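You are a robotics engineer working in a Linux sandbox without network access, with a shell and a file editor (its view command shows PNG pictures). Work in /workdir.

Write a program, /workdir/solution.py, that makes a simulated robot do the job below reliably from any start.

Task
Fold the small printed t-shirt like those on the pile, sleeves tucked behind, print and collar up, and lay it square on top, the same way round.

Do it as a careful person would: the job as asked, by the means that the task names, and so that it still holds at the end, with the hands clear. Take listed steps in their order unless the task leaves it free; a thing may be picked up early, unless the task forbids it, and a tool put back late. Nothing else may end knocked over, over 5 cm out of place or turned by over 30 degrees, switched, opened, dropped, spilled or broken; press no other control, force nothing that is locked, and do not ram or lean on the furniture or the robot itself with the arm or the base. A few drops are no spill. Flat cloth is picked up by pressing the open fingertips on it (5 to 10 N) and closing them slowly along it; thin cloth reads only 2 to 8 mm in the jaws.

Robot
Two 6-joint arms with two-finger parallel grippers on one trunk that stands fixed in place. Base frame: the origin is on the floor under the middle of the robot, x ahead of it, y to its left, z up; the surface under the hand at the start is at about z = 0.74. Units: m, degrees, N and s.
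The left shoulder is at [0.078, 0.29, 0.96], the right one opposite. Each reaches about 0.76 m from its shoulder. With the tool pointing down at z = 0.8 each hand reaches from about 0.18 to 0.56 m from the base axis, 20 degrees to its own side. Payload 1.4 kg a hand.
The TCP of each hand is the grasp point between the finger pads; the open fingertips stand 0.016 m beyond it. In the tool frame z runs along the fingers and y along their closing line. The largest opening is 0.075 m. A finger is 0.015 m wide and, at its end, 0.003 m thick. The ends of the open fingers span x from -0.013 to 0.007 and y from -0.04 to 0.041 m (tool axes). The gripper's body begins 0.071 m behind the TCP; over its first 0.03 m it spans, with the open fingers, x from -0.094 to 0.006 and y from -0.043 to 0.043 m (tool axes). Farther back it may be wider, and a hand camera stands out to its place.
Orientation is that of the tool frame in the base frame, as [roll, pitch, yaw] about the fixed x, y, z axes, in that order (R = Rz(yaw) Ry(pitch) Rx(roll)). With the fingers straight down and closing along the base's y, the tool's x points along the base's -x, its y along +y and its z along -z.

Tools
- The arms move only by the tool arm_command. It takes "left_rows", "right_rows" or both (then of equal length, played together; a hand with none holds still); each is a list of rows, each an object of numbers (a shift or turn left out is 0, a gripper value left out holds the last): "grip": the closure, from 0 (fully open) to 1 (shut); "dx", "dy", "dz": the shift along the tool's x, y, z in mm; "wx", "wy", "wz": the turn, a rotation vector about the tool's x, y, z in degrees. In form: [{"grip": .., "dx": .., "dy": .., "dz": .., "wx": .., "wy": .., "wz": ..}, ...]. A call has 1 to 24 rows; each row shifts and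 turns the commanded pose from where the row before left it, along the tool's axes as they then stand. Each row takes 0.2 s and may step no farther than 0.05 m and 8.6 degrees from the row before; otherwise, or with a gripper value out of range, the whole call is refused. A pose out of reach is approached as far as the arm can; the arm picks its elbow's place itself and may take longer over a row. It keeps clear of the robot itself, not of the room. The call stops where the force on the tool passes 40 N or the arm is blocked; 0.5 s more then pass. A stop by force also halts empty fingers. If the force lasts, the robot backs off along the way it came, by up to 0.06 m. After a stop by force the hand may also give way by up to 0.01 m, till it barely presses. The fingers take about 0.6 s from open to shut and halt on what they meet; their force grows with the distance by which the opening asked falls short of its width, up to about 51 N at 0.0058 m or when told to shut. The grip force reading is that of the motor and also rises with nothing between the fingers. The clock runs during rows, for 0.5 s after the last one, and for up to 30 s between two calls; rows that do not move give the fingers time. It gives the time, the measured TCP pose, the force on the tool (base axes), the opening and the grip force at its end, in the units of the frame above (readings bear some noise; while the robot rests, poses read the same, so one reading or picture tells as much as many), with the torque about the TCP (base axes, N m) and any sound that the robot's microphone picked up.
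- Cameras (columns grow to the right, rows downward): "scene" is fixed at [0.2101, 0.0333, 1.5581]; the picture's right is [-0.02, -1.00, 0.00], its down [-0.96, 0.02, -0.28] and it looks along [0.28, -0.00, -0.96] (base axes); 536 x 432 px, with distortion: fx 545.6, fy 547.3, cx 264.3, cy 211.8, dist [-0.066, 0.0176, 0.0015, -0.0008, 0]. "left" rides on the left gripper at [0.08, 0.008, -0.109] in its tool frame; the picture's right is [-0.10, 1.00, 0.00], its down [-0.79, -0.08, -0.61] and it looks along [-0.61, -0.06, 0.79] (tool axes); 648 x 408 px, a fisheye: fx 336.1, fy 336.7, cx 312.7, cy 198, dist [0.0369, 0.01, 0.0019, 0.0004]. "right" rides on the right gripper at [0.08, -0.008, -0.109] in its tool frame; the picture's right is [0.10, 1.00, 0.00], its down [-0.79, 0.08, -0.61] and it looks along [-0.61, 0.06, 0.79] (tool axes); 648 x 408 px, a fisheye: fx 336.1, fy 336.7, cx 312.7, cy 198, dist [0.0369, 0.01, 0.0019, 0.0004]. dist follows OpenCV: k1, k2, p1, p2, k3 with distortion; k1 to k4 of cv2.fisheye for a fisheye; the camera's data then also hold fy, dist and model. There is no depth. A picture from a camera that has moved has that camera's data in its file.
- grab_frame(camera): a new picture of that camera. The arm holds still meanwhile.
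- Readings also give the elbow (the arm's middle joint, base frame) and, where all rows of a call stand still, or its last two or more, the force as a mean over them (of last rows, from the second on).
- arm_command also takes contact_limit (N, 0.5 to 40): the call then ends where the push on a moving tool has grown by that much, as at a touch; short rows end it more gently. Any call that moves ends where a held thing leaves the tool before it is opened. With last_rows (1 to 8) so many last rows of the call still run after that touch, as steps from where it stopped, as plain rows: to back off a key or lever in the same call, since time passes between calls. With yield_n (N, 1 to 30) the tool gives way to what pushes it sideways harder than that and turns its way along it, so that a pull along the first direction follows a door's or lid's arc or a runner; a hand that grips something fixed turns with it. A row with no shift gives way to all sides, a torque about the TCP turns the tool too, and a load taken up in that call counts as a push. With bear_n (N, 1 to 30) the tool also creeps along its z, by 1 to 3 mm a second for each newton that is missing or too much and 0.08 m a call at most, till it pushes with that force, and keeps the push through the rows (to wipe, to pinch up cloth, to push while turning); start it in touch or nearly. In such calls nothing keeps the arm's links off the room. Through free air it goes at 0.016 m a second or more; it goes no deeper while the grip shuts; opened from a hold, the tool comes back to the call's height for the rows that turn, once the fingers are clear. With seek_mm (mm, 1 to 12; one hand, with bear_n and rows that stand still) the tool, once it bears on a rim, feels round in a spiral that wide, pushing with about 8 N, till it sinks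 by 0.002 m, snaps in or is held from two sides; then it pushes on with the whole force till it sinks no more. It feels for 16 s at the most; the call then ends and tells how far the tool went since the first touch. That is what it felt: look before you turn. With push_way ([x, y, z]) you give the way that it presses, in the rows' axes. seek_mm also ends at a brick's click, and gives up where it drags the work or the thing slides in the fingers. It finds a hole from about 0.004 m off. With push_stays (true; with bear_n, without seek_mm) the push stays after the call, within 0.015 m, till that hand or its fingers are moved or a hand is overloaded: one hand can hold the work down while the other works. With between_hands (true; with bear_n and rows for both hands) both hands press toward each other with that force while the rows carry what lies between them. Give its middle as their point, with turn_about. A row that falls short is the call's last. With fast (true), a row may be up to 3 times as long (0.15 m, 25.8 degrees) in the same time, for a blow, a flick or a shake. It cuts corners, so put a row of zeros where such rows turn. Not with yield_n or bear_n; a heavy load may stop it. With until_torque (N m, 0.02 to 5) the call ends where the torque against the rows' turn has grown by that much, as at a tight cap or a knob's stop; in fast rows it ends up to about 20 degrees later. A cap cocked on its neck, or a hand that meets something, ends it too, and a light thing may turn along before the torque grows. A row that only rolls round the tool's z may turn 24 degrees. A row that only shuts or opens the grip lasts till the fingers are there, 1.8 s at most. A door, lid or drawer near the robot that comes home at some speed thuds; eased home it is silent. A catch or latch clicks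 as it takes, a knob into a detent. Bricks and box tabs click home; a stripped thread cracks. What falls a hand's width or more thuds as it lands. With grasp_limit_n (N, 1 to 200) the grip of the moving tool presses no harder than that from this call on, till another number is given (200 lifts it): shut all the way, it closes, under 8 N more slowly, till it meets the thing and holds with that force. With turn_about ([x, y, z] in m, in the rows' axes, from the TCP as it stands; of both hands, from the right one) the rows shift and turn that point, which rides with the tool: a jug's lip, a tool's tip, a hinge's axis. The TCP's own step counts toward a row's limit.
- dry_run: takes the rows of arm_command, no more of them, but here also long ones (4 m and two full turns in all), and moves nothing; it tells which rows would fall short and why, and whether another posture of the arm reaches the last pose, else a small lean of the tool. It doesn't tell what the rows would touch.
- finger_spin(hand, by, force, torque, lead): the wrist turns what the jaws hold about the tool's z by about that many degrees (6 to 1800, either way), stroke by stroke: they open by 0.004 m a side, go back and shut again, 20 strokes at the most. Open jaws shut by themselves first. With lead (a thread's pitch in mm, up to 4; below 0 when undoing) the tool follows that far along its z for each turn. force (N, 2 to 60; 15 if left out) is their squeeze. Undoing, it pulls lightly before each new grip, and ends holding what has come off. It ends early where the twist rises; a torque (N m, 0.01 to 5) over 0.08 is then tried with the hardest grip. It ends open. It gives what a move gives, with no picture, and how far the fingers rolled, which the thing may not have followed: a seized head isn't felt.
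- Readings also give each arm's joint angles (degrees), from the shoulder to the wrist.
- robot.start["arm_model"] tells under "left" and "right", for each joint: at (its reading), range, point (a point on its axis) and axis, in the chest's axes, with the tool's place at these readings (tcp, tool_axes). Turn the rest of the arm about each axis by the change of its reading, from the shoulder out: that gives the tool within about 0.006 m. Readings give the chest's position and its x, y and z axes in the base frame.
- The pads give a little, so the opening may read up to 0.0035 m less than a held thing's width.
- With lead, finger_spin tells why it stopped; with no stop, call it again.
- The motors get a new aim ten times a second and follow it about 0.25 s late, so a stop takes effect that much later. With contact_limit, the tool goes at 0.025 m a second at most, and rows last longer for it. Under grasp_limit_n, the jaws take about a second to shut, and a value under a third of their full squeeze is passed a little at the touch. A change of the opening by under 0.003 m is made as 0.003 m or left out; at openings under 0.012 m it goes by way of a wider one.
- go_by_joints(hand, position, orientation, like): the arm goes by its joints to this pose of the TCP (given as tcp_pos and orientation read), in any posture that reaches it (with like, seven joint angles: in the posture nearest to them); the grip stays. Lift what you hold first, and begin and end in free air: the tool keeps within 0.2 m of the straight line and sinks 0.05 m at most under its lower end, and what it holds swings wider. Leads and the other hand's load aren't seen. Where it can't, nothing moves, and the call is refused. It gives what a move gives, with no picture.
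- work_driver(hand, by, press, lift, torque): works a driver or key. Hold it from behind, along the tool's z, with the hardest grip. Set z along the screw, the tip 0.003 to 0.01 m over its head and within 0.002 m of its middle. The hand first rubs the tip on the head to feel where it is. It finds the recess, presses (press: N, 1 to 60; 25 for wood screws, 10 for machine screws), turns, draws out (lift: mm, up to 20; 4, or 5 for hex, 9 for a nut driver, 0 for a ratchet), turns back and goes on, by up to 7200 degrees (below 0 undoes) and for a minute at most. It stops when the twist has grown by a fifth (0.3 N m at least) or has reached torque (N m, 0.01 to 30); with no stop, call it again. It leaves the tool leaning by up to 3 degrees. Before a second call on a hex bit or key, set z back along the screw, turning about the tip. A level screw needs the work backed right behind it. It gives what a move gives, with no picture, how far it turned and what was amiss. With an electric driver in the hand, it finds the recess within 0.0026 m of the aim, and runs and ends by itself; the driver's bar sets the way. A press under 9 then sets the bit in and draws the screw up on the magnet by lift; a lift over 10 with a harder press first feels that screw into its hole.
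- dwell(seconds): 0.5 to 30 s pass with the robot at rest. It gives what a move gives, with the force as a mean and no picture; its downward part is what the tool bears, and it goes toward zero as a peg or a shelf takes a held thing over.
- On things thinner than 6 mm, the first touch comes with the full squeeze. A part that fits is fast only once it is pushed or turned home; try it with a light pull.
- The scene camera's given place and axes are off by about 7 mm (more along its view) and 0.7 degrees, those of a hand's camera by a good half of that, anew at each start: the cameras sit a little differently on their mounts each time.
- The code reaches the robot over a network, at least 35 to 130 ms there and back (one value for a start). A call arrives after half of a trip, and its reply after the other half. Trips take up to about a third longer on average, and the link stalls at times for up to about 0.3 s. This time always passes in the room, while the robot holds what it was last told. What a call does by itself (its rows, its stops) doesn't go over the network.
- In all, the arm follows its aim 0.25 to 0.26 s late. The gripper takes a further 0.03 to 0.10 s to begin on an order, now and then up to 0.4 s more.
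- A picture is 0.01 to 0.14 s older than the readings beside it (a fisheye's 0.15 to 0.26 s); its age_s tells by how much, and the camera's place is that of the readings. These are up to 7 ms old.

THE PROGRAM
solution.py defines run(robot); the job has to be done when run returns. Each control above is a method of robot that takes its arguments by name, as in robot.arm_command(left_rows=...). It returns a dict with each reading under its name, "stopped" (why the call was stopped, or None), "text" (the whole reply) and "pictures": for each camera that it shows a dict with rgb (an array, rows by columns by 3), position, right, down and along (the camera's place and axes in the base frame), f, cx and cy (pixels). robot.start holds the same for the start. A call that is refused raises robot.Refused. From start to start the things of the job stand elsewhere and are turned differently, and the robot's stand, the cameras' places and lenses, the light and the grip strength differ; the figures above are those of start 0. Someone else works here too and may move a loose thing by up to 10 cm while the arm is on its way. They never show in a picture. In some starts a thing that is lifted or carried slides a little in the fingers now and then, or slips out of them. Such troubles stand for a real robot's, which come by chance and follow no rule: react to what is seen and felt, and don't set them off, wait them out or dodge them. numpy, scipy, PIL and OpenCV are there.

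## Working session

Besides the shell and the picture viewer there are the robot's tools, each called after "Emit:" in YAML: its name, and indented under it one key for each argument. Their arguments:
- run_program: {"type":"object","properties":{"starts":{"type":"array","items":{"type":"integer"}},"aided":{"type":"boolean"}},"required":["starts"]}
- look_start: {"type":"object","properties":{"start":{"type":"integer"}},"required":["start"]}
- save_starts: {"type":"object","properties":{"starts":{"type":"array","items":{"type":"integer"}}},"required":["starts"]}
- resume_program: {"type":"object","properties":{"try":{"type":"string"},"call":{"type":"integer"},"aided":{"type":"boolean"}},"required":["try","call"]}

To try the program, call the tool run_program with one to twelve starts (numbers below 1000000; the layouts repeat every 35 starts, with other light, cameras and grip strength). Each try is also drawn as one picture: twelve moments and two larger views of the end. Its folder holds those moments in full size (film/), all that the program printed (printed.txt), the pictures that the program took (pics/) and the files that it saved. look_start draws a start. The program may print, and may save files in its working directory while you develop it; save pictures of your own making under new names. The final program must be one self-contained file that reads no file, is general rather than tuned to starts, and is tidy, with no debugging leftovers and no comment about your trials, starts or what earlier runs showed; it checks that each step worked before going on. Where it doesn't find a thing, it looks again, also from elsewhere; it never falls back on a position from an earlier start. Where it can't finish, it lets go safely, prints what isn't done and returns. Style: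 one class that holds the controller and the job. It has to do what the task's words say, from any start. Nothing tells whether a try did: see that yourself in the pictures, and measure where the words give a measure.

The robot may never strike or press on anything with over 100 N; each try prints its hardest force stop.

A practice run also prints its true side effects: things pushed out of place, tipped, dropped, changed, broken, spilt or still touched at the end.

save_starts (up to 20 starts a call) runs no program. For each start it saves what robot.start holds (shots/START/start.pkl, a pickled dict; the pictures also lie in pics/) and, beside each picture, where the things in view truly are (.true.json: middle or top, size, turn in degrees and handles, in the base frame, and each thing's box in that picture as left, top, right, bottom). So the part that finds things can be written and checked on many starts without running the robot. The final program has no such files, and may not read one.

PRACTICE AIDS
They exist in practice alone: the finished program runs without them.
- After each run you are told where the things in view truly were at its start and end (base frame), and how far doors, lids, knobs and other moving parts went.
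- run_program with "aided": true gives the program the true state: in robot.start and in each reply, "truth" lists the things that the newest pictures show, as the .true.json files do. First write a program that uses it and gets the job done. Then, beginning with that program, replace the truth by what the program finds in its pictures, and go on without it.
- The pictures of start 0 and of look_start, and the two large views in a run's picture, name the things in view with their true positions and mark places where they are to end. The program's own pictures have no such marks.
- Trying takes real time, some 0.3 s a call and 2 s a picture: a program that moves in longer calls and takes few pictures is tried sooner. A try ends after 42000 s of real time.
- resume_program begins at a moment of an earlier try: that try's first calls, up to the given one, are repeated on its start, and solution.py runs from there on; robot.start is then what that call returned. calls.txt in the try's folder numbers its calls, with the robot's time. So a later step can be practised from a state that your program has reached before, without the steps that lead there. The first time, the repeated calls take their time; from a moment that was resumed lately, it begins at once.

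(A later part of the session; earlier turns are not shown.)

```bash
cd /workdir; cat dev/base.py dev/piles.py dev/p10.py dev/off.py dev/t1.py dev/summ.py dev/tops.py dev/steps.py dev/geo.py; ls runs; ls runs/*13*; ls runs/*13*/start5 runs/*13*/start5/pics
```

```text
import time, json, os
import cv2
import numpy as np
from scipy.spatial.transform import Rotation as Rot
DOWN=np.diag([-1.,1,-1])
H=('left','right'); SIDE={'left':1,'right':-1}
JOINTS=[0,1,3,4,5,6]
LAG=np.radians([0.3,1.0,1.0,1.9,1.0,1.3]); KJ=np.array([80,80,80,12,12,12.])
MARGIN=np.radians([[5,5],[8,8],[9,6],[6,6],[6,6],[6,6]])
TIP=np.array([-0.003,0,0.016])
def spin(w):
    return cv2.Rodrigues(np.asarray(w,float))[0]
def unspin(R):
    return cv2.Rodrigues(R)[0].ravel()
def ori(yaw=0,tilt=0,tdir=0):
    a=np.radians(tdir)
    return spin(np.radians(tilt)*np.array([np.sin(a),-np.cos(a),0]))@spin([0,0,np.radians(yaw)])@DOWN
class Arm:
    def __init__(s, model, chest=(0,0,0.96)):
        s.at=np.radians(np.array(model['at'])[JOINTS]); rng=np.radians(np.array(model['range'])[JOINTS])
        s.lo=rng[:,0]+MARGIN[:,0]; s.hi=rng[:,1]-MARGIN[:,1]
        s.pt=np.array(model['point'])[JOINTS]+chest; ax=np.array(model['axis'])[JOINTS]; s.ax=ax/np.linalg.norm(ax,axis=1)[:,None]
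        s.R0=spin(unspin(np.array(model['tool_axes']).T)); s.tip=np.array(model['tcp'])+chest+s.R0@TIP
    def fk(s,q):
        R=np.eye(3); t=np.zeros(3); P=np.empty((6,3));A=np.empty((6,3))
        for i,(a,p,d) in enumerate(zip(s.ax,s.pt,q-s.at)):
            P[i]=R@p+t; A[i]=R@a; Q=spin(a*d)
            t=t+R@(p-Q@p); R=R@Q
        x=R@s.tip+t
        return x,R@s.R0,np.vstack([np.cross(A,x-P).T,A.T])
    def ik(s,p,R,q,it=40):
        q=np.clip(q,s.lo,s.hi); w=np.array([1,1,1,0.02,0.02,0.02])
        for _ in range(it):
            x,Q,J0=s.fk(q)
            e=list(w*np.r_[p-x,Rot.from_matrix(R@Q.T).as_rotvec()]); J=list(J0*w[:,None])
            for r in (HULL-TIP)@Q.T:
                a=x+r
                for depth,way in obstacles(a):
                    if depth>0: e.append(0.3*depth); J.append(0.3*(way@J0[:3]+np.cross(r,way)@J0[3:]))
            e=np.array(e); J=np.array(J)
            free=np.ones(6,bool); dq=np.zeros(6)
            for _ in range(4):
                Jf=J[:,free]
                dq[free]=np.linalg.solve(Jf.T@Jf+1e-4*np.eye(free.sum()),Jf.T@(e-J[:,~free]@dq[~free]))
                over=free&((q+dq<s.lo-1e-9)|(q+dq>s.hi+1e-9))
                if not over.any(): break
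                dq[over]=np.clip(q+dq,s.lo,s.hi)[over]-q[over]; free&=~over
            m=np.abs(dq).max(); q=np.clip(q+dq*min(1,0.25/max(m,1e-9)),s.lo,s.hi)
            if m<4e-4: break
        return q
HULL=np.array([[.1,.02,-.12],[.1,-.02,-.12],[0,.06,-.055],[0,-.06,-.055],[-.095,.058,-.06],[-.095,-.058,-.06],[0,.04,-.14],[0,-.04,-.14]])
def obstacles(a):
    yield 0.768-a[2],np.array([0,0,1.])
    d=np.array([0.185-a[0],0.46-abs(a[1]),0.882-a[2]]); k=d.argmin()
    yield d[k],np.eye(3)[k]*(np.sign(a[1]) if k==1 else 1)
    r=np.array([a[0]-0.055,a[1]-0.3*np.sign(a[1]),0]); n=np.linalg.norm(r)
    if a[2]<1.05: yield 0.085-n,r/n
class Ctl:
    def __init__(s,robot):
        s.r=robot; s.last=robot.start; s.t0=time.time()
        m=robot.start['arm_model'] if 'arm_model' in robot.start else ARMS()
        s.arm={h:Arm(m[h]) for h in H}; s.cmd={}; s.goal={}; s.q={}; s.slack={}; s.push={}
        s.sync()
    def sync(s):
        for h in H:
            s.cmd[h]=s.goal[h]=s.pose(h); s.q[h]=np.radians(np.array(s.last[h+'_joint angles'])[JOINTS]); s.slack[h]=np.zeros(6); s.push[h]=0.
    def pose(s,h):
        R=Rot.from_euler('xyz',s.last[h+'_orientation'],degrees=True).as_matrix()
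        return np.array(s.last[h+'_tcp_pos'],float)+R@TIP,R
    def note(s,*a):
        with open('log.txt','a') as f: print(*a,file=f)
    def log(s,tag):
        o=f"{tag:7s} t={s.last['time']} r={time.time()-s.t0:.0f}"
        rec={'tag':tag,'t':s.last['time']}
        for h in H:
            p,R=s.pose(h); c,C=s.goal[h]
            o+=" | %.3f %.3f %.3f e(%d %d %d) Fz%.0f o%.1f g%d"%(*p,*np.round((p-c)*1000),s.last[h+'_force'][2],1000*s.last[h+'_opening'],s.last[h+'_grip_force'])
            rec[h]=dict(p=p.tolist(),R=R.tolist(),c=np.asarray(s.cmd[h][0]).tolist(),C=s.cmd[h][1].tolist(),g=np.asarray(c).tolist(),q=s.last[h+'_joint angles'],F=s.last[h+'_force'],T=s.last[h+'_torque'])
        extra=[l for l in s.last['text'].split('\n') if not l.startswith(('left_','right_','time','chest','left joints','right joints','stops so'))]
        if extra: o+='\n      ! '+' | '.join(extra).replace('out of reach, approached as far as the arm can','OOR')[:260]
        s.note(o)
        with open('rec.jsonl','a') as f: print(json.dumps(rec),file=f)
    def command(s,h,p,R,push):
        q=s.arm[h].ik(p,R,s.q[h])
        s.slack[h]=np.clip(s.slack[h]+(q-s.q[h])/np.radians(0.8),-1,1); s.q[h]=q
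        x,Q,J=s.arm[h].fk(q)
        if np.linalg.norm(x-p)>0.004: s.note('      short',h,p.round(3),(x-p).round(3))
        give=-J[2]*push/KJ
        if push>0: s.slack[h]=np.clip(s.slack[h]+(give+J[2]*s.push[h]/KJ)/np.radians(0.8),-1,1)
        s.push[h]=push
        return s.arm[h].fk(q+LAG*s.slack[h]+give)[:2]
    def move(s,ways,tag='',**kw):
        """ways: list of dicts: hand -> (tip, R); optional step, grip, push, n"""
        hands=[h for h in H if any(h in w for w in ways)]
        rows={h:[] for h in hands}
        for w in ways:
            a={h:s.goal[h] for h in hands}; b={h:(np.asarray(w[h][0],float),w[h][1]) if h in w else a[h] for h in hands}
            turn={h:Rot.from_matrix(a[h][1].T@b[h][1]).as_rotvec() for h in hands}
            n=max([w.get('n',1)]+[int(np.ceil(max(np.linalg.norm(b[h][0]-a[h][0])/w.get('step',0.04),np.degrees(np.linalg.norm(turn[h]))/7)-1e-6)) for h in hands])
            p0=dict(s.push)
            for i in range(1,n+1):
                f=i/n; nxt={}
                for h in hands:
                    x,Q=s.command(h,a[h][0]+f*(b[h][0]-a[h][0]),a[h][1]@spin(f*turn[h]),p0[h]+f*(w.get('push',0)-p0[h]))
                    p,R=s.cmd[h]; nxt[h]=(p-R@TIP,R,x-Q@TIP-(p-R@TIP),Rot.from_matrix(R.T@Q).as_rotvec()); s.cmd[h]=(x,Q)
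                m=max(int(max(np.linalg.norm(v[2])/0.0495,np.degrees(np.linalg.norm(v[3]))/8.5))+1 for v in nxt.values())
                for h,(p,R,d,t) in nxt.items():
                    for k in range(m):
                        row=dict(zip(('dx','dy','dz','wx','wy','wz'),map(float,np.r_[(R@spin(t*k/m)).T@d*1000/m,np.degrees(t)/m])))
                        if 'grip' in w: row['grip']=float(w['grip'])
                        rows[h].append(row)
            for h in hands: s.goal[h]=b[h]
        N=len(rows[hands[0]])
        for a in range(0,N,24):
            s.last=s.r.arm_command(**{h+'_rows':rows[h][a:a+24] for h in hands},**kw)
            if s.last['stopped'] or a+24>=N or 'out of reach' in s.last['text']: s.log(tag)
            if s.last['stopped'] or 'out of reach' in s.last['text']: s.sync(); break
        return s.last
    def grip(s,hands,vals,tag='grip',**kw):
        s.last=s.r.arm_command(**{h+'_rows':[{'grip':float(g)} for g in vals] for h in hands},**kw); s.log(tag); return s.last
    def snap(s,cam='scene'):
        r=s.r.grab_frame(camera=cam); return r['pictures'][cam]
    def pinch(s,at,opening=0.048,force=7,z=0.742,top=0.0):
        g=1-opening/0.075
        P=lambda dz:{h:(np.r_[xy[:2],z+dz],R) for h,(xy,R) in at.items()}
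        s.move([dict(P(top+0.06),grip=g,step=0.045),dict(P(top+0.02),step=0.02),dict(P(0),step=0.008),dict(P(0),push=force,n=3)],tag='press')
        s.grip(at,[1],tag='close',grasp_limit_n=45)
    def truth(s,tag=''):
        r=s.r.grab_frame(camera='scene')
        for t in r.get('truth',[]):
            if t['name'].startswith('small'): s.note('TRUTH',tag,t['centre'],t['own_corners'],t['neck'],t['top_z']); return t
def ARMS():
    m={'left': {'at': [28.85, 11.48, 0.0, 90.04, 78.22, 90.52, 28.08], 'range': [[-148.0, 173.0], [-88.0, 118.0], [0.0, 0.0], [2.0, 175.0], [-88.0, 88.0], [2.0, 178.0], [-118.0, 118.0]], 'point': [[0.06, 0.3, -0.0409], [0.0775, 0.2903, 0.0], [0.0775, 0.2903, 0.0], [0.1235, 0.265, 0.2587], [0.3443, 0.1434, 0.2686], [0.3792, 0.1242, 0.1948], [0.3449, 0.1434, 0.1593]], 'axis': [[0.0, 0.0, -1.0], [0.4825, 0.8759, 0.0], [0.0, 0.0, 0.0], [0.4825, 0.8759, 0.0], [0.4825, 0.8759, 0.0], [0.8759, -0.4825, 0.0046], [-0.0084, -0.0057, 0.9999]], 'tcp': [0.302, 0.1448, 0.0279], 'tool_axes': [[-0.9999, 0.0135, -0.0083], [0.0135, 0.9999, 0.0058], [0.0084, 0.0057, -0.9999]]}, 'right': {'at': [34.91, 21.93, 0.0, 85.04, 73.0, 90.18, 33.99], 'range': [[-148.0, 173.0], [-88.0, 118.0], [0.0, 0.0], [2.0, 175.0], [-88.0, 88.0], [2.0, 178.0], [-118.0, 118.0]], 'point': [[0.06, -0.3, -0.0409], [0.0764, -0.2885, 0.0], [0.0764, -0.2885, 0.0], [0.1572, -0.2321, 0.2449], [0.3637, -0.088, 0.2308], [0.3962, -0.0654, 0.1568], [0.3639, -0.088, 0.1215]], 'axis': [[0.0, 0.0, 1.0], [-0.5723, 0.82, 0.0], [0.0, 0.0, 0.0], [-0.5723, 0.82, 0.0], [-0.5723, 0.82, 0.0], [-0.82, -0.5723, -0.0006], [0.0023, -0.0023, -1.0]], 'tcp': [0.3202, -0.0891, -0.0096], 'tool_axes': [[-0.9999, -0.0162, -0.0023], [-0.0162, 0.9999, -0.0023], [0.0023, -0.0023, -1.0]]}}
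    return m
unit=lambda v:v/np.linalg.norm(v)
ang=lambda v:np.degrees(np.arctan2(v[1],v[0]))
way=lambda a:np.array([np.cos(np.radians(a)),np.sin(np.radians(a))])
class Fr:
    def __init__(s,o,a,z=0.742): s.a=a; s.eu=way(a); s.ev=way(a+90); s.o=np.array(o[:2],float); s.z=z
    def __call__(s,u,v): return s.o+u*s.eu+v*s.ev
    def mix(s,t,f): return Fr(s.o+f*(t.o-s.o),s.a+f*(t.a-s.a),s.z)
def lean(R,d,deg): return spin(np.radians(deg)*np.array([d[1],-d[0],0]))@R
def view_pose(target,yaw,dist=0.42,tilt=-10):
    R=ori(yaw,tilt,yaw); cam=target-dist*(R@[-0.4,0.03,0.916])
    return cam-R@(np.array([0.08,-0.008,-0.109])-TIP),R
PILES= [(0.435, -0.326, -9.0), (0.318, -0.342, 1.0), (0.346, -0.385, 3.0), (0.376, -0.299, -2.0), (0.362, -0.329, -13.0), (0.379, -0.261, 9.0), (0.334, -0.442, 9.0), (0.302, -0.384, 12.0), (0.438, -0.482, 2.0), (0.306, -0.301, 3.0), (0.35, -0.481, -4.0), (0.34, -0.43, -2.0), (0.345, -0.372, 13.0), (0.378, -0.337, 10.0), (0.423, -0.48, 4.0), (0.308, -0.38, -5.0), (0.351, -0.365, -9.0), (0.415, -0.333, 5.0), (0.288, -0.271, 3.0), (0.371, -0.412, -17.0), (0.437, -0.429, -4.0), (0.297, -0.36, 2.0), (0.472, -0.33, -4.0), (0.327, -0.398, -8.0), (0.301, -0.376, -5.0), (0.362, -0.406, -2.0), (0.294, -0.379, -2.0), (0.366, -0.329, 2.0), (0.292, -0.339, 5.0), (0.307, -0.353, -13.0), (0.374, -0.389, 11.0), (0.398, -0.325, -1.0), (0.306, -0.345, 3.0), (0.319, -0.464, -4.0), (0.312, -0.337, 6.0)]
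def run(robot):
    c=Ctl(robot)
    T=[t for t in robot.start['truth'] if t['name'].startswith('small')][0]
    no=int(os.getcwd().split('start')[-1]); rng=np.random.default_rng(no)
    ASIDE={h:([0.3,0.42*sg,1.0],ori(10*sg)) for h,sg in SIDE.items()}
    c.move([dict(ASIDE,step=0.048,grip=0)],tag='aside'); c.truth('flat')
    px,py,pa=PILES[no%35]
    for h,sg in SIDE.items():
        poses=[]
        while len(poses)<(22 if h=='left' else 27):
            pile=len(poses)>=22
            yaw=rng.uniform(-100,45)*sg; tilt=rng.uniform(-25,30); R=ori(yaw,tilt,yaw+rng.uniform(-50,50))
            tg=np.array(T['centre'])+[rng.uniform(-0.05,0.12),rng.uniform(-0.06,0.06),0]
            if pile: tg=np.array([px,py,0.8]); yaw=rng.uniform(-70,70); R=ori(yaw,rng.uniform(-35,0),yaw)
            cam=tg-rng.uniform(0.26,0.42)*(R@[-0.45,0,0.893]); p=cam-R@(np.array([0.08,0,-0.109])-TIP)
            if p[2]<(0.87 if pile else 0.79) or p[0]<0.22 or p[1]*sg<-0.15 or (not pile and p[1]<py+0.2 and p[2]<0.88): continue
            q=c.arm[h].ik(p,R,c.q[h],80); x,Q,_=c.arm[h].fk(q)
            if np.linalg.norm(x-p)<0.003 and np.linalg.norm(unspin(Q@R.T))<0.03: poses.append((p,R,q))
        q=c.q[h]
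        while poses:
            p,R,q=poses.pop(int(np.argmin([np.abs(k[2]-q).max() for k in poses])))
            c.move([{h:((p+c.goal[h][0])/2+[0,0,0.02],c.goal[h][1]@spin(0.5*unspin(c.goal[h][1].T@R))),'step':0.048},{h:(p,R),'step':0.048},{h:(p,R)}],tag='pic_'+h)
            robot.grab_frame(camera=h)
        c.move([{h:(c.goal[h][0]*[1,1,0]+[0,0,0.98],c.goal[h][1]),'step':0.048},{h:ASIDE[h],'step':0.048}],tag='aside')
# offline helpers: the folder class on recorded pictures
import sys,glob,json,pickle,numpy as np,cv2,re,os
sys.path.insert(0,'/workdir/dev'); from cal0 import load,truthframe
exec(''.join(open(f'/workdir/src/{f}').read() for f in ('a_head.py','b_arms.py','c_eyes.py')))
exec(open('/workdir/dev/piles.py').read())
np.set_printoptions(precision=1,suppress=True,linewidth=220)
class Stub:
    def __init__(s,n): s.start=pickle.load(open(f'/workdir/shots/{n%35}/start.pkl','rb'))
    def grab_frame(s,camera): return {'pictures':{camera:load(s.f)}}
def pic(c,f,rec=None,prev=None):
    c.robot.f=f; cam=f[:-4].split('_')[-1]
    if rec:
        c.reading=dict(c.reading); c.reading[cam+'_joint angles']=rec[cam]['q']; c.reading[cam+'_opening']=0.075
        c.slack[cam]=np.clip((np.array(rec[cam]['q'])-prev[cam]['q'])[JOINTS]/0.8,-1,1)
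    return c.look(cam)
def run14(d):
    n=int(d.split('start')[1]); c=ShirtFolder(Stub(n)); recs=[json.loads(l) for l in open(d+'/rec.jsonl')]; P={}
    for h in SIDE:
        fs=sorted(glob.glob(d+f'/pics/*_{h}.png'))[1:]; ks=[i for i,r in enumerate(recs) if r['tag']=='pic_'+h]
        P[h]=[pic(c,f,recs[k],recs[k-1]) for f,k in zip(fs,ks)]
    return n,c,pic(c,sorted(glob.glob(d+'/pics/*_scene.png'))[1]),P
exec(open('/workdir/dev/off.py').read()); import time
WORK=lambda sg:[([.26,.08*sg,.742],tool(-15*sg,-10)),([.61,.0,.742],tool(15*sg,35)),([.44,-.04+.05*sg,.742],tool(-90*sg,35)),([.45,-.33,1.0],tool(-70*sg,50)),([.26,-.33,.82],tool(-90*sg,40))]
keep={}
for d in sorted(glob.glob('runs/014_*')):
    n,c,S,P=run14(d); o,e,_=truthframe(d); T=np.r_[o,heading_of(e)]; t=time.time()
    sc,F=c.best_fit(S,TABLE,FLAT_HALF,PRINT_U); c.expect(F,TABLE,[.03,.03,5,.001]); ok=c.align(S,FLAT_HALF)
    print(n,'score %.2f'%sc,ok,'guess',(F-T)*[1000,1000,1],'scene only',(c.errors[THING][:3]-T)*[1000,1000,1],'print',local(c.errors[THING][:3],c.prints_in(S,TABLE)[0][0])*1000,'%.1fs'%(time.time()-t))
    e0,d0=c.errors.copy(),c.doubt.copy(); res=[]
    for sub in (slice(0,None,4),slice(1,None,4),slice(2,None,4),slice(None)):
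        c.errors,c.doubt=e0.copy(),d0.copy(); t=time.time(); oks=[c.align(p,FLAT_HALF) for h in SIDE for p in P[h][sub]]
        res.append(c.errors.copy()); print('   ',sum(oks),len(oks),(c.errors[THING][:3]-T)*[1000,1000,1],[np.degrees(c.errors[ERRORS[h]][3:6]) for h in SIDE],'%.1fs'%(time.time()-t))
    keep[n]=(c.errors.copy(),c.doubt.copy())
    for h,sg in SIDE.items():
        qs=[c.solve(h,np.array(p),R,c.posture[h]) for p,R in WORK(sg)]
        print('     ',h[0],*[np.round([1000*np.linalg.norm(c.true_chain(h,q,r)[0]-r[THING][:3]*[1,1,0]*(k<4)-c.true_chain(h,q)[0]+res[3][THING][:3]*[1,1,0]*(k<4)) for q in qs]) for k,r in enumerate(res[:3]+[0*e0+np.r_[np.zeros(6),res[3][THING],np.zeros(36)]])])
pickle.dump(keep,open('/tmp/keep.pkl','wb'))
import sys,glob,re,json,numpy as np
sys.path.insert(0,'/workdir/dev'); exec(open('/workdir/dev/piles.py').read())
run=int(sys.argv[1])
def fr(o,a): 
    e=np.array([np.cos(a),np.sin(a)]); return lambda p:((p[:2]-o)@e,(p[:2]-o)@np.array([-e[1],e[0]]))
for d in sorted(glob.glob(f'runs/{run:03d}_*'),key=lambda d:int(d.split('start')[1].split('_')[0])):
    n=int(d.split('start')[1].split('_')[0]); L=open(d+'/log.txt').read().split('\n')
    cl=[re.findall(r' o([\d.]+)',l) for l in L if l.startswith('close')]
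    o=f'{n:4d} '+' '.join('/'.join(c) for c in cl)
    for l in L:
        if l.startswith('TRUTH') and l.split()[1] in('tucked','laid','dragged'):
            v=np.array(list(map(float,re.findall(r'-?\d+\.\d+',l)))); P=v[:18].reshape(6,3)
            if l.split()[1]=='tucked':
                e=P[5,:2]-P[0,:2]; f=fr(P[5,:2]-0.432*e/np.linalg.norm(e),np.arctan2(e[1],e[0])); t=' strip '+' '.join('(%d %d)'%tuple(1000*np.array(f(p))) for p in P[1:5])
            else:
                x,y,a=PILES[n%35]; f=fr(np.array([x,y]),np.radians(a)); o+=t+'\n        '+l.split()[1]+' '+' '.join('%s(%d %d %d)'%(k,*(1000*np.array(f(p))),1000*(p[2]-0.802)) for k,p in zip(['c','hl','hr','sr','sl','n'],P))+' top %d'%(1000*(v[18]-0.802)); t=''
    print(o)
import sys,glob,cv2,json,numpy as np,os
sys.path.insert(0,'/workdir/dev'); import geo
# tops.py run starts|all  picks  [x0 x1 y0 y1 res]: rectified scene pictures, one row per start
run=int(sys.argv[1]); st=sys.argv[2]; picks=sys.argv[3]
box=list(map(float,sys.argv[4:9])) if len(sys.argv)>4 else [0.17,0.75,-0.3,0.3,0.002]
lut=(255*(np.arange(256)/255)**0.5).astype('u1'); rows=[]
def load(f):
    j=f[:-4]+'.json'
    if not os.path.exists(j): j=sorted(glob.glob(os.path.dirname(f)+'/*_'+f[:-4].split('_')[-1]+'.json'))[0]
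    p=json.load(open(j)); p['rgb']=cv2.imread(f); return p
if __name__=='__main__':
  for d in sorted(glob.glob(f'runs/{run:03d}_*'),key=lambda d:int(d.split('start')[1].split('_')[0])):
    n=d.split('start')[1]
    if st!='all' and n not in st.split(','): continue
    fs=sorted(glob.glob(d+'/pics/*_scene.png')); ims=[]
    for i in (range(len(fs)) if picks=='all' else map(int,picks.split(','))):
        if i>=len(fs): continue
        o=lut[geo.top(load(fs[i]),0.748,*box)]; cv2.putText(o,n+':'+os.path.basename(fs[i])[:3],(4,14),0,0.45,(0,160,0),1); ims.append(o)
    if ims: rows.append(np.hstack(ims))
  W=max(r.shape[1] for r in rows); rows=[np.pad(r,((0,0),(0,W-r.shape[1]),(0,0))) for r in rows]
  k=max(1,1900//W)
  while len(rows)%k: rows.append(rows[0]*0)
  cv2.imwrite('dev/sheet.png',np.vstack([np.hstack(rows[i:i+k]) for i in range(0,len(rows),k)]))
import sys,glob,cv2,json,numpy as np,os
sys.path.insert(0,'/workdir/dev'); import geo,lay
A=sys.argv; sys.argv=['',0,'','']; import tops
# steps.py run starts|all [res] [ncols]: every right-camera picture rectified on the pile, scene pictures on the table (after 'scene' flag)
run=int(A[1]); st=A[2]; res=float(A[3]) if len(A)>3 else 0.0013; mode=A[4] if len(A)>4 else 'right'
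lut=(255*(np.arange(256)/255)**0.5).astype('u1'); rows=[]; L=lay.layouts()
for d in sorted(glob.glob(f'runs/{run:03d}_*'),key=lambda d:int(d.split('start')[1].split('_')[0])):
    n=d.split('start')[1]
    if st!='all' and n not in st.split(','): continue
    x,y,_=L[int(n.split('_')[0])%35][1][0]['centre']; ims=[]
    for f in sorted(glob.glob(d+'/pics/*.png'))[3:]:
        if f.endswith('_right.png'): o=geo.top(tops.load(f),0.815,x-0.17,x+0.17,y-0.19,y+0.19,res)
        elif f.endswith('_scene.png') and mode=='both': o=geo.top(tops.load(f),0.755,0.24,0.58,-0.19,0.19,res)
        else: continue
        o=cv2.resize(lut[o],(int(.38/res),int(.34/res))); cv2.putText(o,n+':'+os.path.basename(f)[:3],(4,14),0,0.45,(0,160,0),1); ims.append(o)
    if ims: rows.append(np.hstack(ims))
W=max(r.shape[1] for r in rows); out=[]; cur=[]
for r in rows:
    if cur and sum(c.shape[1] for c in cur)+r.shape[1]>max(W,1900): out.append(np.hstack(cur)); cur=[]
    cur.append(r)
out.append(np.hstack(cur)); W=max(r.shape[1] for r in out)
cv2.imwrite('dev/sheet.png',np.vstack([np.pad(r,((0,0),(0,W-r.shape[1]),(0,0))) for r in out]))
import numpy as np, cv2
def project(p, P):
    P=np.asarray(P,float)
    d=P-np.asarray(p['position'])
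    x=d@np.asarray(p['right']); y=d@np.asarray(p['down']); z=d@np.asarray(p['along'])
    k=np.asarray(p['dist'],float)
    if p['model']=='fisheye':
        r=np.hypot(x,y); th=np.arctan2(r,z); t2=th*th
        td=th*(1+t2*(k[0]+t2*(k[1]+t2*(k[2]+t2*k[3]))))
        s=td/np.maximum(r,1e-9); u=x*s; v=y*s; ok=th<1.35
    else:
        zz=np.maximum(z,1e-6); a=x/zz; b=y/zz; r2=a*a+b*b
        g=1+r2*(k[0]+r2*(k[1]+r2*k[4]))
        u=a*g+2*k[2]*a*b+k[3]*(r2+2*a*a); v=b*g+k[2]*(r2+2*b*b)+2*k[3]*a*b; ok=(z>0)&(r2<1.0)
    return np.stack([p['f']*u+p['cx'],p['fy']*v+p['cy']],-1),ok
def top(p,z=0.742,x0=0.0,x1=0.85,y0=-0.7,y1=0.5,res=0.002):
    xs=np.arange(x1,x0,-res); ys=np.arange(y1,y0,-res)
    X,Y=np.meshgrid(xs,ys,indexing='ij')
    uv,ok=project(p,np.stack([X,Y,np.full_like(X,z)],-1))
    uv[~ok]=-10
    return cv2.remap(p['rgb'],uv[...,0].astype('f'),uv[...,1].astype('f'),cv2.INTER_LINEAR)
002_start1
004_start0
005_start0
006_start0
006_start3
006_start6
006_start7
007_start1
007_start12
007_start15
007_start16
007_start19
007_start2
007_start21
007_start24
007_start29
007_start30
007_start6
007_start7
008_start0
008_start41
008_start6
009_start111
009_start146
009_start181
009_start216
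009_start251
009_start41
009_start6
009_start76
010_start0
010_start1
010_start2
010_start3
010_start6
010_start7
011_start111
011_start146
011_start181
011_start216
011_start251
011_start286
011_start321
011_start356
011_start41
011_start6
011_start76
012_start108
012_start111
012_start143
012_start146
012_start178
012_start213
012_start3
012_start38
012_start41
012_start6
012_start73
012_start76
013_start0
013_start14
013_start22
013_start24
013_start3
013_start35
013_start38
013_start41
013_start5
013_start6
013_start73
013_start8
014_start0
014_start12
014_start14
014_start22
014_start24
014_start3
014_start5
014_start8
runs/012_start213:
calls.txt
film
film.png
log.txt
pics
printed.txt
rec.jsonl
solution.py

runs/013_start0:
calls.txt
film
film.png
log.txt
pics
printed.txt
rec.jsonl
solution.py

runs/013_start14:
calls.txt
film
film.png
log.txt
pics
printed.txt
rec.jsonl
solution.py

runs/013_start22:
calls.txt
film
film.png
log.txt
pics
printed.txt
rec.jsonl
solution.py

runs/013_start24:
calls.txt
film
film.png
log.txt
pics
printed.txt
rec.jsonl
solution.py

runs/013_start3:
calls.txt
film
film.png
log.txt
pics
printed.txt
rec.jsonl
solution.py

runs/013_start35:
calls.txt
film
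film.png
log.txt
pics
printed.txt
rec.jsonl
solution.py

runs/013_start38:
calls.txt
film
film.png
log.txt
pics
printed.txt
rec.jsonl
solution.py

runs/013_start41:
calls.txt
film
film.png
log.txt
pics
printed.txt
rec.jsonl
solution.py

runs/013_start5:
calls.txt
film
film.png
log.txt
pics
printed.txt
rec.jsonl
solution.py

runs/013_start6:
calls.txt
film
film.png
log.txt
pics
printed.txt
rec.jsonl
solution.py

runs/013_start73:
calls.txt
film
film.png
log.txt
pics
printed.txt
rec.jsonl
solution.py

runs/013_start8:
calls.txt
film
film.png
log.txt
pics
printed.txt
rec.jsonl
solution.pyls: cannot access 'runs/*13*/start5': No such file or directory
ls: cannot access 'runs/*13*/start5/pics': No such file or directory
```

View /workdir/start0/pics/000_scene.png

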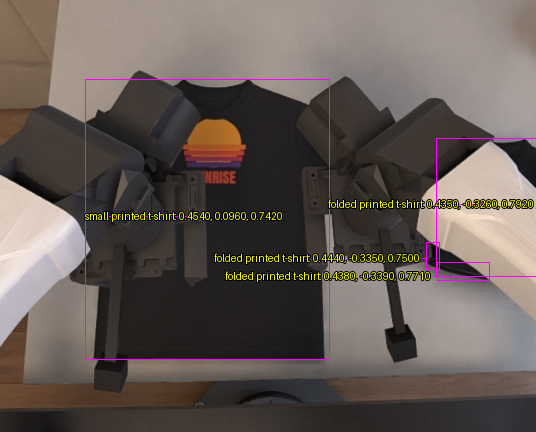

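```bash
cd /workdir; python3 dev/summ.py 13; python3 dev/steps.py 13 5,73,0,35,38,3 0.001 both; cat runs/013_start5/log.txt | cut -c1-220
```

```text
   0 2.9/75.0 2.9/3.4 3.2/3.4 4.8/4.8 strip (22 -5) (-5 -62) (305 -17) (365 -64)
        laid c(-18 12 11) hl(70 56 4) hr(50 -92 2) sr(6 -11 5) sl(74 3 3) n(97 2 2) top 37
   3 3.2/75.0 3.0/2.2 3.0/3.4 0.0/0.0 strip (19 57) (16 -27) (336 2) (342 -12)
        laid c(55 242 -52) hl(-141 355 -60) hr(-166 272 -61) sr(150 219 -53) sl(152 202 -56) n(241 191 -60) top -21
   5 3.1/2.9 3.1/3.4 4.7/4.9 strip (12 36) (6 -13) (330 3) (341 -35)
        laid c(-4 2 11) hl(89 65 5) hr(65 -81 2) sr(42 5 7) sl(74 -5 10) n(104 -10 2) top 32
   6 2.9/75.1 2.9/2.6 2.9/3.2 2.9/1.7 strip (16 7) (13 -17) (346 -22) (358 31)
        laid c(6 12 11) hl(102 101 -26) hr(61 -66 2) sr(76 -33 5) sl(74 27 4) n(115 -6 0) top 38
   8 75.0/3.2 2.7/3.2 2.9/3.6 2.9/0.0 22.7/0.2 strip (0 20) (39 11) (357 -62) (326 -24)
        laid c(-17 170 -28) hl(32 239 -60) hr(35 169 -60) sr(50 144 -55) sl(9 122 -51) n(50 233 -59) top 60
        dragged c(-17 170 -28) hl(32 239 -60) hr(35 169 -60) sr(50 144 -55) sl(9 122 -51) n(50 233 -59) top 60
  14 74.9/3.1 3.6/3.1 3.4/3.4 5.7/4.9 22.6/5.2 strip (0 41) (11 -21) (353 4) (286 -28)
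        laid c(-21 88 -13) hl(72 133 -49) hr(83 0 4) sr(62 103 -17) sl(2 78 5) n(91 108 -19) top 32
        dragged c(-21 37 -1) hl(61 123 -54) hr(77 -59 3) sr(56 12 6) sl(1 72 6) n(86 5 3) top 39
  22 3.2/74.9 3.2/3.2 3.5/1.9 1.9/0.0 22.7/0.0 strip (18 29) (23 21) (352 48) (370 32)
        laid c(57 160 -29) hl(122 179 -60) hr(17 237 -60) sr(-58 216 -60) sl(30 175 -61) n(74 167 -59) top 41
        dragged c(58 159 -30) hl(122 179 -60) hr(17 237 -60) sr(-58 216 -60) sl(30 175 -61) n(74 167 -59) top 40
  24 3.1/75.0 3.1/3.6 2.8/3.1 0.0/2.5 strip (7 47) (12 -33) (338 45) (334 -30)
        laid c(22 -80 1) hl(140 31 -48) hr(82 -31 2) sr(83 -104 -24) sl(92 -105 -61) n(46 -117 -61) top 52
  35 3.2/75.0 3.0/3.2 3.0/4.0 5.3/4.7 strip (11 29) (2 -64) (311 54) (367 -49)
        laid c(-19 10 10) hl(66 62 8) hr(88 -91 11) sr(30 10 6) sl(49 -2 10) n(82 13 3) top 41
  38 3.3/74.9 3.0/2.3 3.0/3.3 3.3/3.6 strip (7 56) (11 -9) (332 -22) (341 10)
        laid c(-3 18 10) hl(62 120 -52) hr(78 -39 12) sr(77 -8 8) sl(43 20 5) n(112 14 1) top 39
  41 3.2/75.0 3.0/2.7 3.0/3.3 2.2/3.2 strip (12 2) (10 -7) (329 -10) (355 49)
        laid c(5 18 12) hl(70 96 -60) hr(64 -65 13) sr(58 5 10) sl(112 71 -12) n(110 -9 2) top 40
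  73 3.3/75.1 3.0/3.3 3.0/3.3 4.1/4.1 strip (6 43) (9 -5) (324 57) (347 -46)
        laid c(-4 4 11) hl(91 58 7) hr(80 -87 13) sr(65 0 6) sl(74 -20 7) n(104 -2 1) top 43
{'H1': 0.19, 'H2': 0.155, 'roll': 20, 'v': 0.08, 'pull': 0.004, 'un': 0.022, 'uf': 0.39, 'rot': 20, 'over': 0.008, 'vh': 0.064}
over    t=2.6 r=5 | 0.247 0.134 0.878 e(2 -1 -2) Fz2 o74.9 g0 | 0.605 -0.003 0.882 e(1 -4 2) Fz-1 o74.9 g0
press   t=5.4 r=63 | 0.246 0.071 0.743 e(3 -4 1) Fz11 o47.8 g0 | 0.603 0.062 0.745 e(-3 1 3) Fz12 o47.8 g0
close   t=7.8 r=189 | 0.246 0.069 0.742 e(3 -6 0) Fz12 o3.1 g55 | 0.601 0.066 0.744 e(-4 5 2) Fz9 o2.9 g55
lift    t=10.9 r=299 | 0.282 0.153 0.930 e(2 -1 -2) Fz-1 o3.1 g54 | 0.622 0.031 0.911 e(-6 4 -21) Fz1 o2.9 g55
TRUTH hang [0.477, 0.109, 0.826] [[0.258, 0.205, 0.742], [0.256, 0.162, 0.866], [0.567, 0.043, 0.749], [0.612, 0.241, 0.742]] [0.666, 0.031, 0.838] 0.944
lay     t=14.3 r=398 | 0.230 0.004 0.759 e(6 0 -1) Fz1 o3.1 g55 | 0.566 -0.122 0.757 e(-7 1 -3) Fz1 o2.9 g55
grip    t=15.2 r=424 | 0.229 0.002 0.758 e(4 -1 -2) Fz0 o22.9 g0 | 0.568 -0.121 0.759 e(-5 2 -1) Fz1 o22.9 g0
aside   t=19.1 r=484 | 0.297 0.423 1.005 e(-3 3 5) Fz-0 o22.9 g0 | 0.303 -0.420 0.997 e(3 0 -3) Fz-2 o22.9 g0
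TRUTH tucked [0.455, 0.016, 0.745] [[0.28, 0.209, 0.742], [0.223, 0.052, 0.742], [0.56, 0.019, 0.741], [0.632, 0.178, 0.742]] [0.633, -0.087, 0.742] 0.765
over    t=22.8 r=493 | 0.293 0.174 0.877 e(1 -3 -3) Fz-0 o22.9 g0 | 0.603 -0.052 0.884 e(2 5 4) Fz-1 o22.9 g0
press   t=25.7 r=535 | 0.275 0.117 0.742 e(2 -3 0) Fz11 o47.8 g0 | 0.620 0.002 0.744 e(-1 2 2) Fz9 o47.8 g0
close   t=27.6 r=586 | 0.274 0.115 0.741 e(1 -5 -1) Fz11 o3.1 g54 | 0.619 0.004 0.743 e(-1 4 1) Fz10 o3.4 g54
lift    t=30.4 r=651 | 0.235 0.003 0.897 e(7 0 0) Fz-0 o3.1 g55 | 0.582 -0.119 0.885 e(-2 1 -12) Fz0 o3.1 g54
TRUTH hang [0.429, -0.056, 0.807] [[0.22, 0.027, 0.839], [0.223, 0.056, 0.742], [0.535, -0.042, 0.757], [0.535, -0.065, 0.748]] [0.609, -0.128, 0.823] 0.908
lay     t=33.9 r=727 | 0.280 0.129 0.758 e(8 0 -2) Fz0 o3.1 g54 | 0.626 0.012 0.764 e(0 5 4) Fz2 o3.1 g55
grip    t=34.9 r=747 | 0.279 0.129 0.757 e(7 0 -3) Fz1 o22.1 g0 | 0.628 0.012 0.766 e(1 6 6) Fz1 o22.1 g0
aside   t=39.2 r=783 | 0.296 0.417 0.997 e(-4 -3 -3) Fz-1 o22.1 g0 | 0.296 -0.418 1.003 e(-4 2 3) Fz0 o22.1 g0
TRUTH tucked [0.452, 0.003, 0.748] [[0.248, 0.104, 0.742], [0.227, 0.058, 0.742], [0.542, -0.021, 0.755], [0.541, -0.061, 0.745]] [0.638, -0.054, 0.742] 0.77
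over    t=43.8 r=792 | 0.458 0.109 0.893 e(-6 1 1) Fz-1 o22.1 g0 | 0.406 -0.091 0.895 e(3 0 3) Fz-0 o22.1 g0
press   t=46.6 r=830 | 0.453 0.069 0.748 e(1 -1 6) Fz10 o48.1 g0 | 0.419 -0.055 0.746 e(4 -3 4) Fz9 o48.1 g0
close   t=48.6 r=908 | 0.454 0.068 0.747 e(2 -2 5) Fz12 o4.7 g47 | 0.415 -0.055 0.745 e(1 -2 3) Fz12 o4.9 g44
lift    t=53.8 r=1093 | 0.489 -0.178 1.067 e(-3 -3 14) Fz-0 o4.4 g46 | 0.504 -0.306 1.052 e(-9 2 -1) Fz-2 o4.7 g44
lay     t=57.6 r=1257 | 0.278 -0.212 0.825 e(9 -2 -3) Fz1 o4.4 g46 | 0.297 -0.342 0.825 e(6 0 -3) Fz-0 o4.7 g43
grip    t=58.5 r=1302 | 0.274 -0.213 0.824 e(4 -2 -4) Fz-0 o22.4 g0 | 0.296 -0.345 0.824 e(5 -2 -4) Fz0 o22.6 g0
aside   t=61.6 r=1350 | 0.380 0.152 1.000 e(0 2 0) Fz1 o22.4 g0 | 0.390 -0.312 1.002 e(-2 -2 2) Fz-1 o22.6 g0
view    t=64.8 r=1356 | 0.379 0.153 0.999 e(-1 3 -1) Fz1 o22.4 g0 | 0.342 -0.238 1.090 e(-7 -1 -1) Fz1 o74.9 g0
TRUTH laid [0.374, -0.259, 0.814] [[0.457, -0.182, 0.807], [0.456, -0.331, 0.804], [0.42, -0.249, 0.809], [0.453, -0.255, 0.813]] [0.484, -0.255, 0.804] 0.835
```

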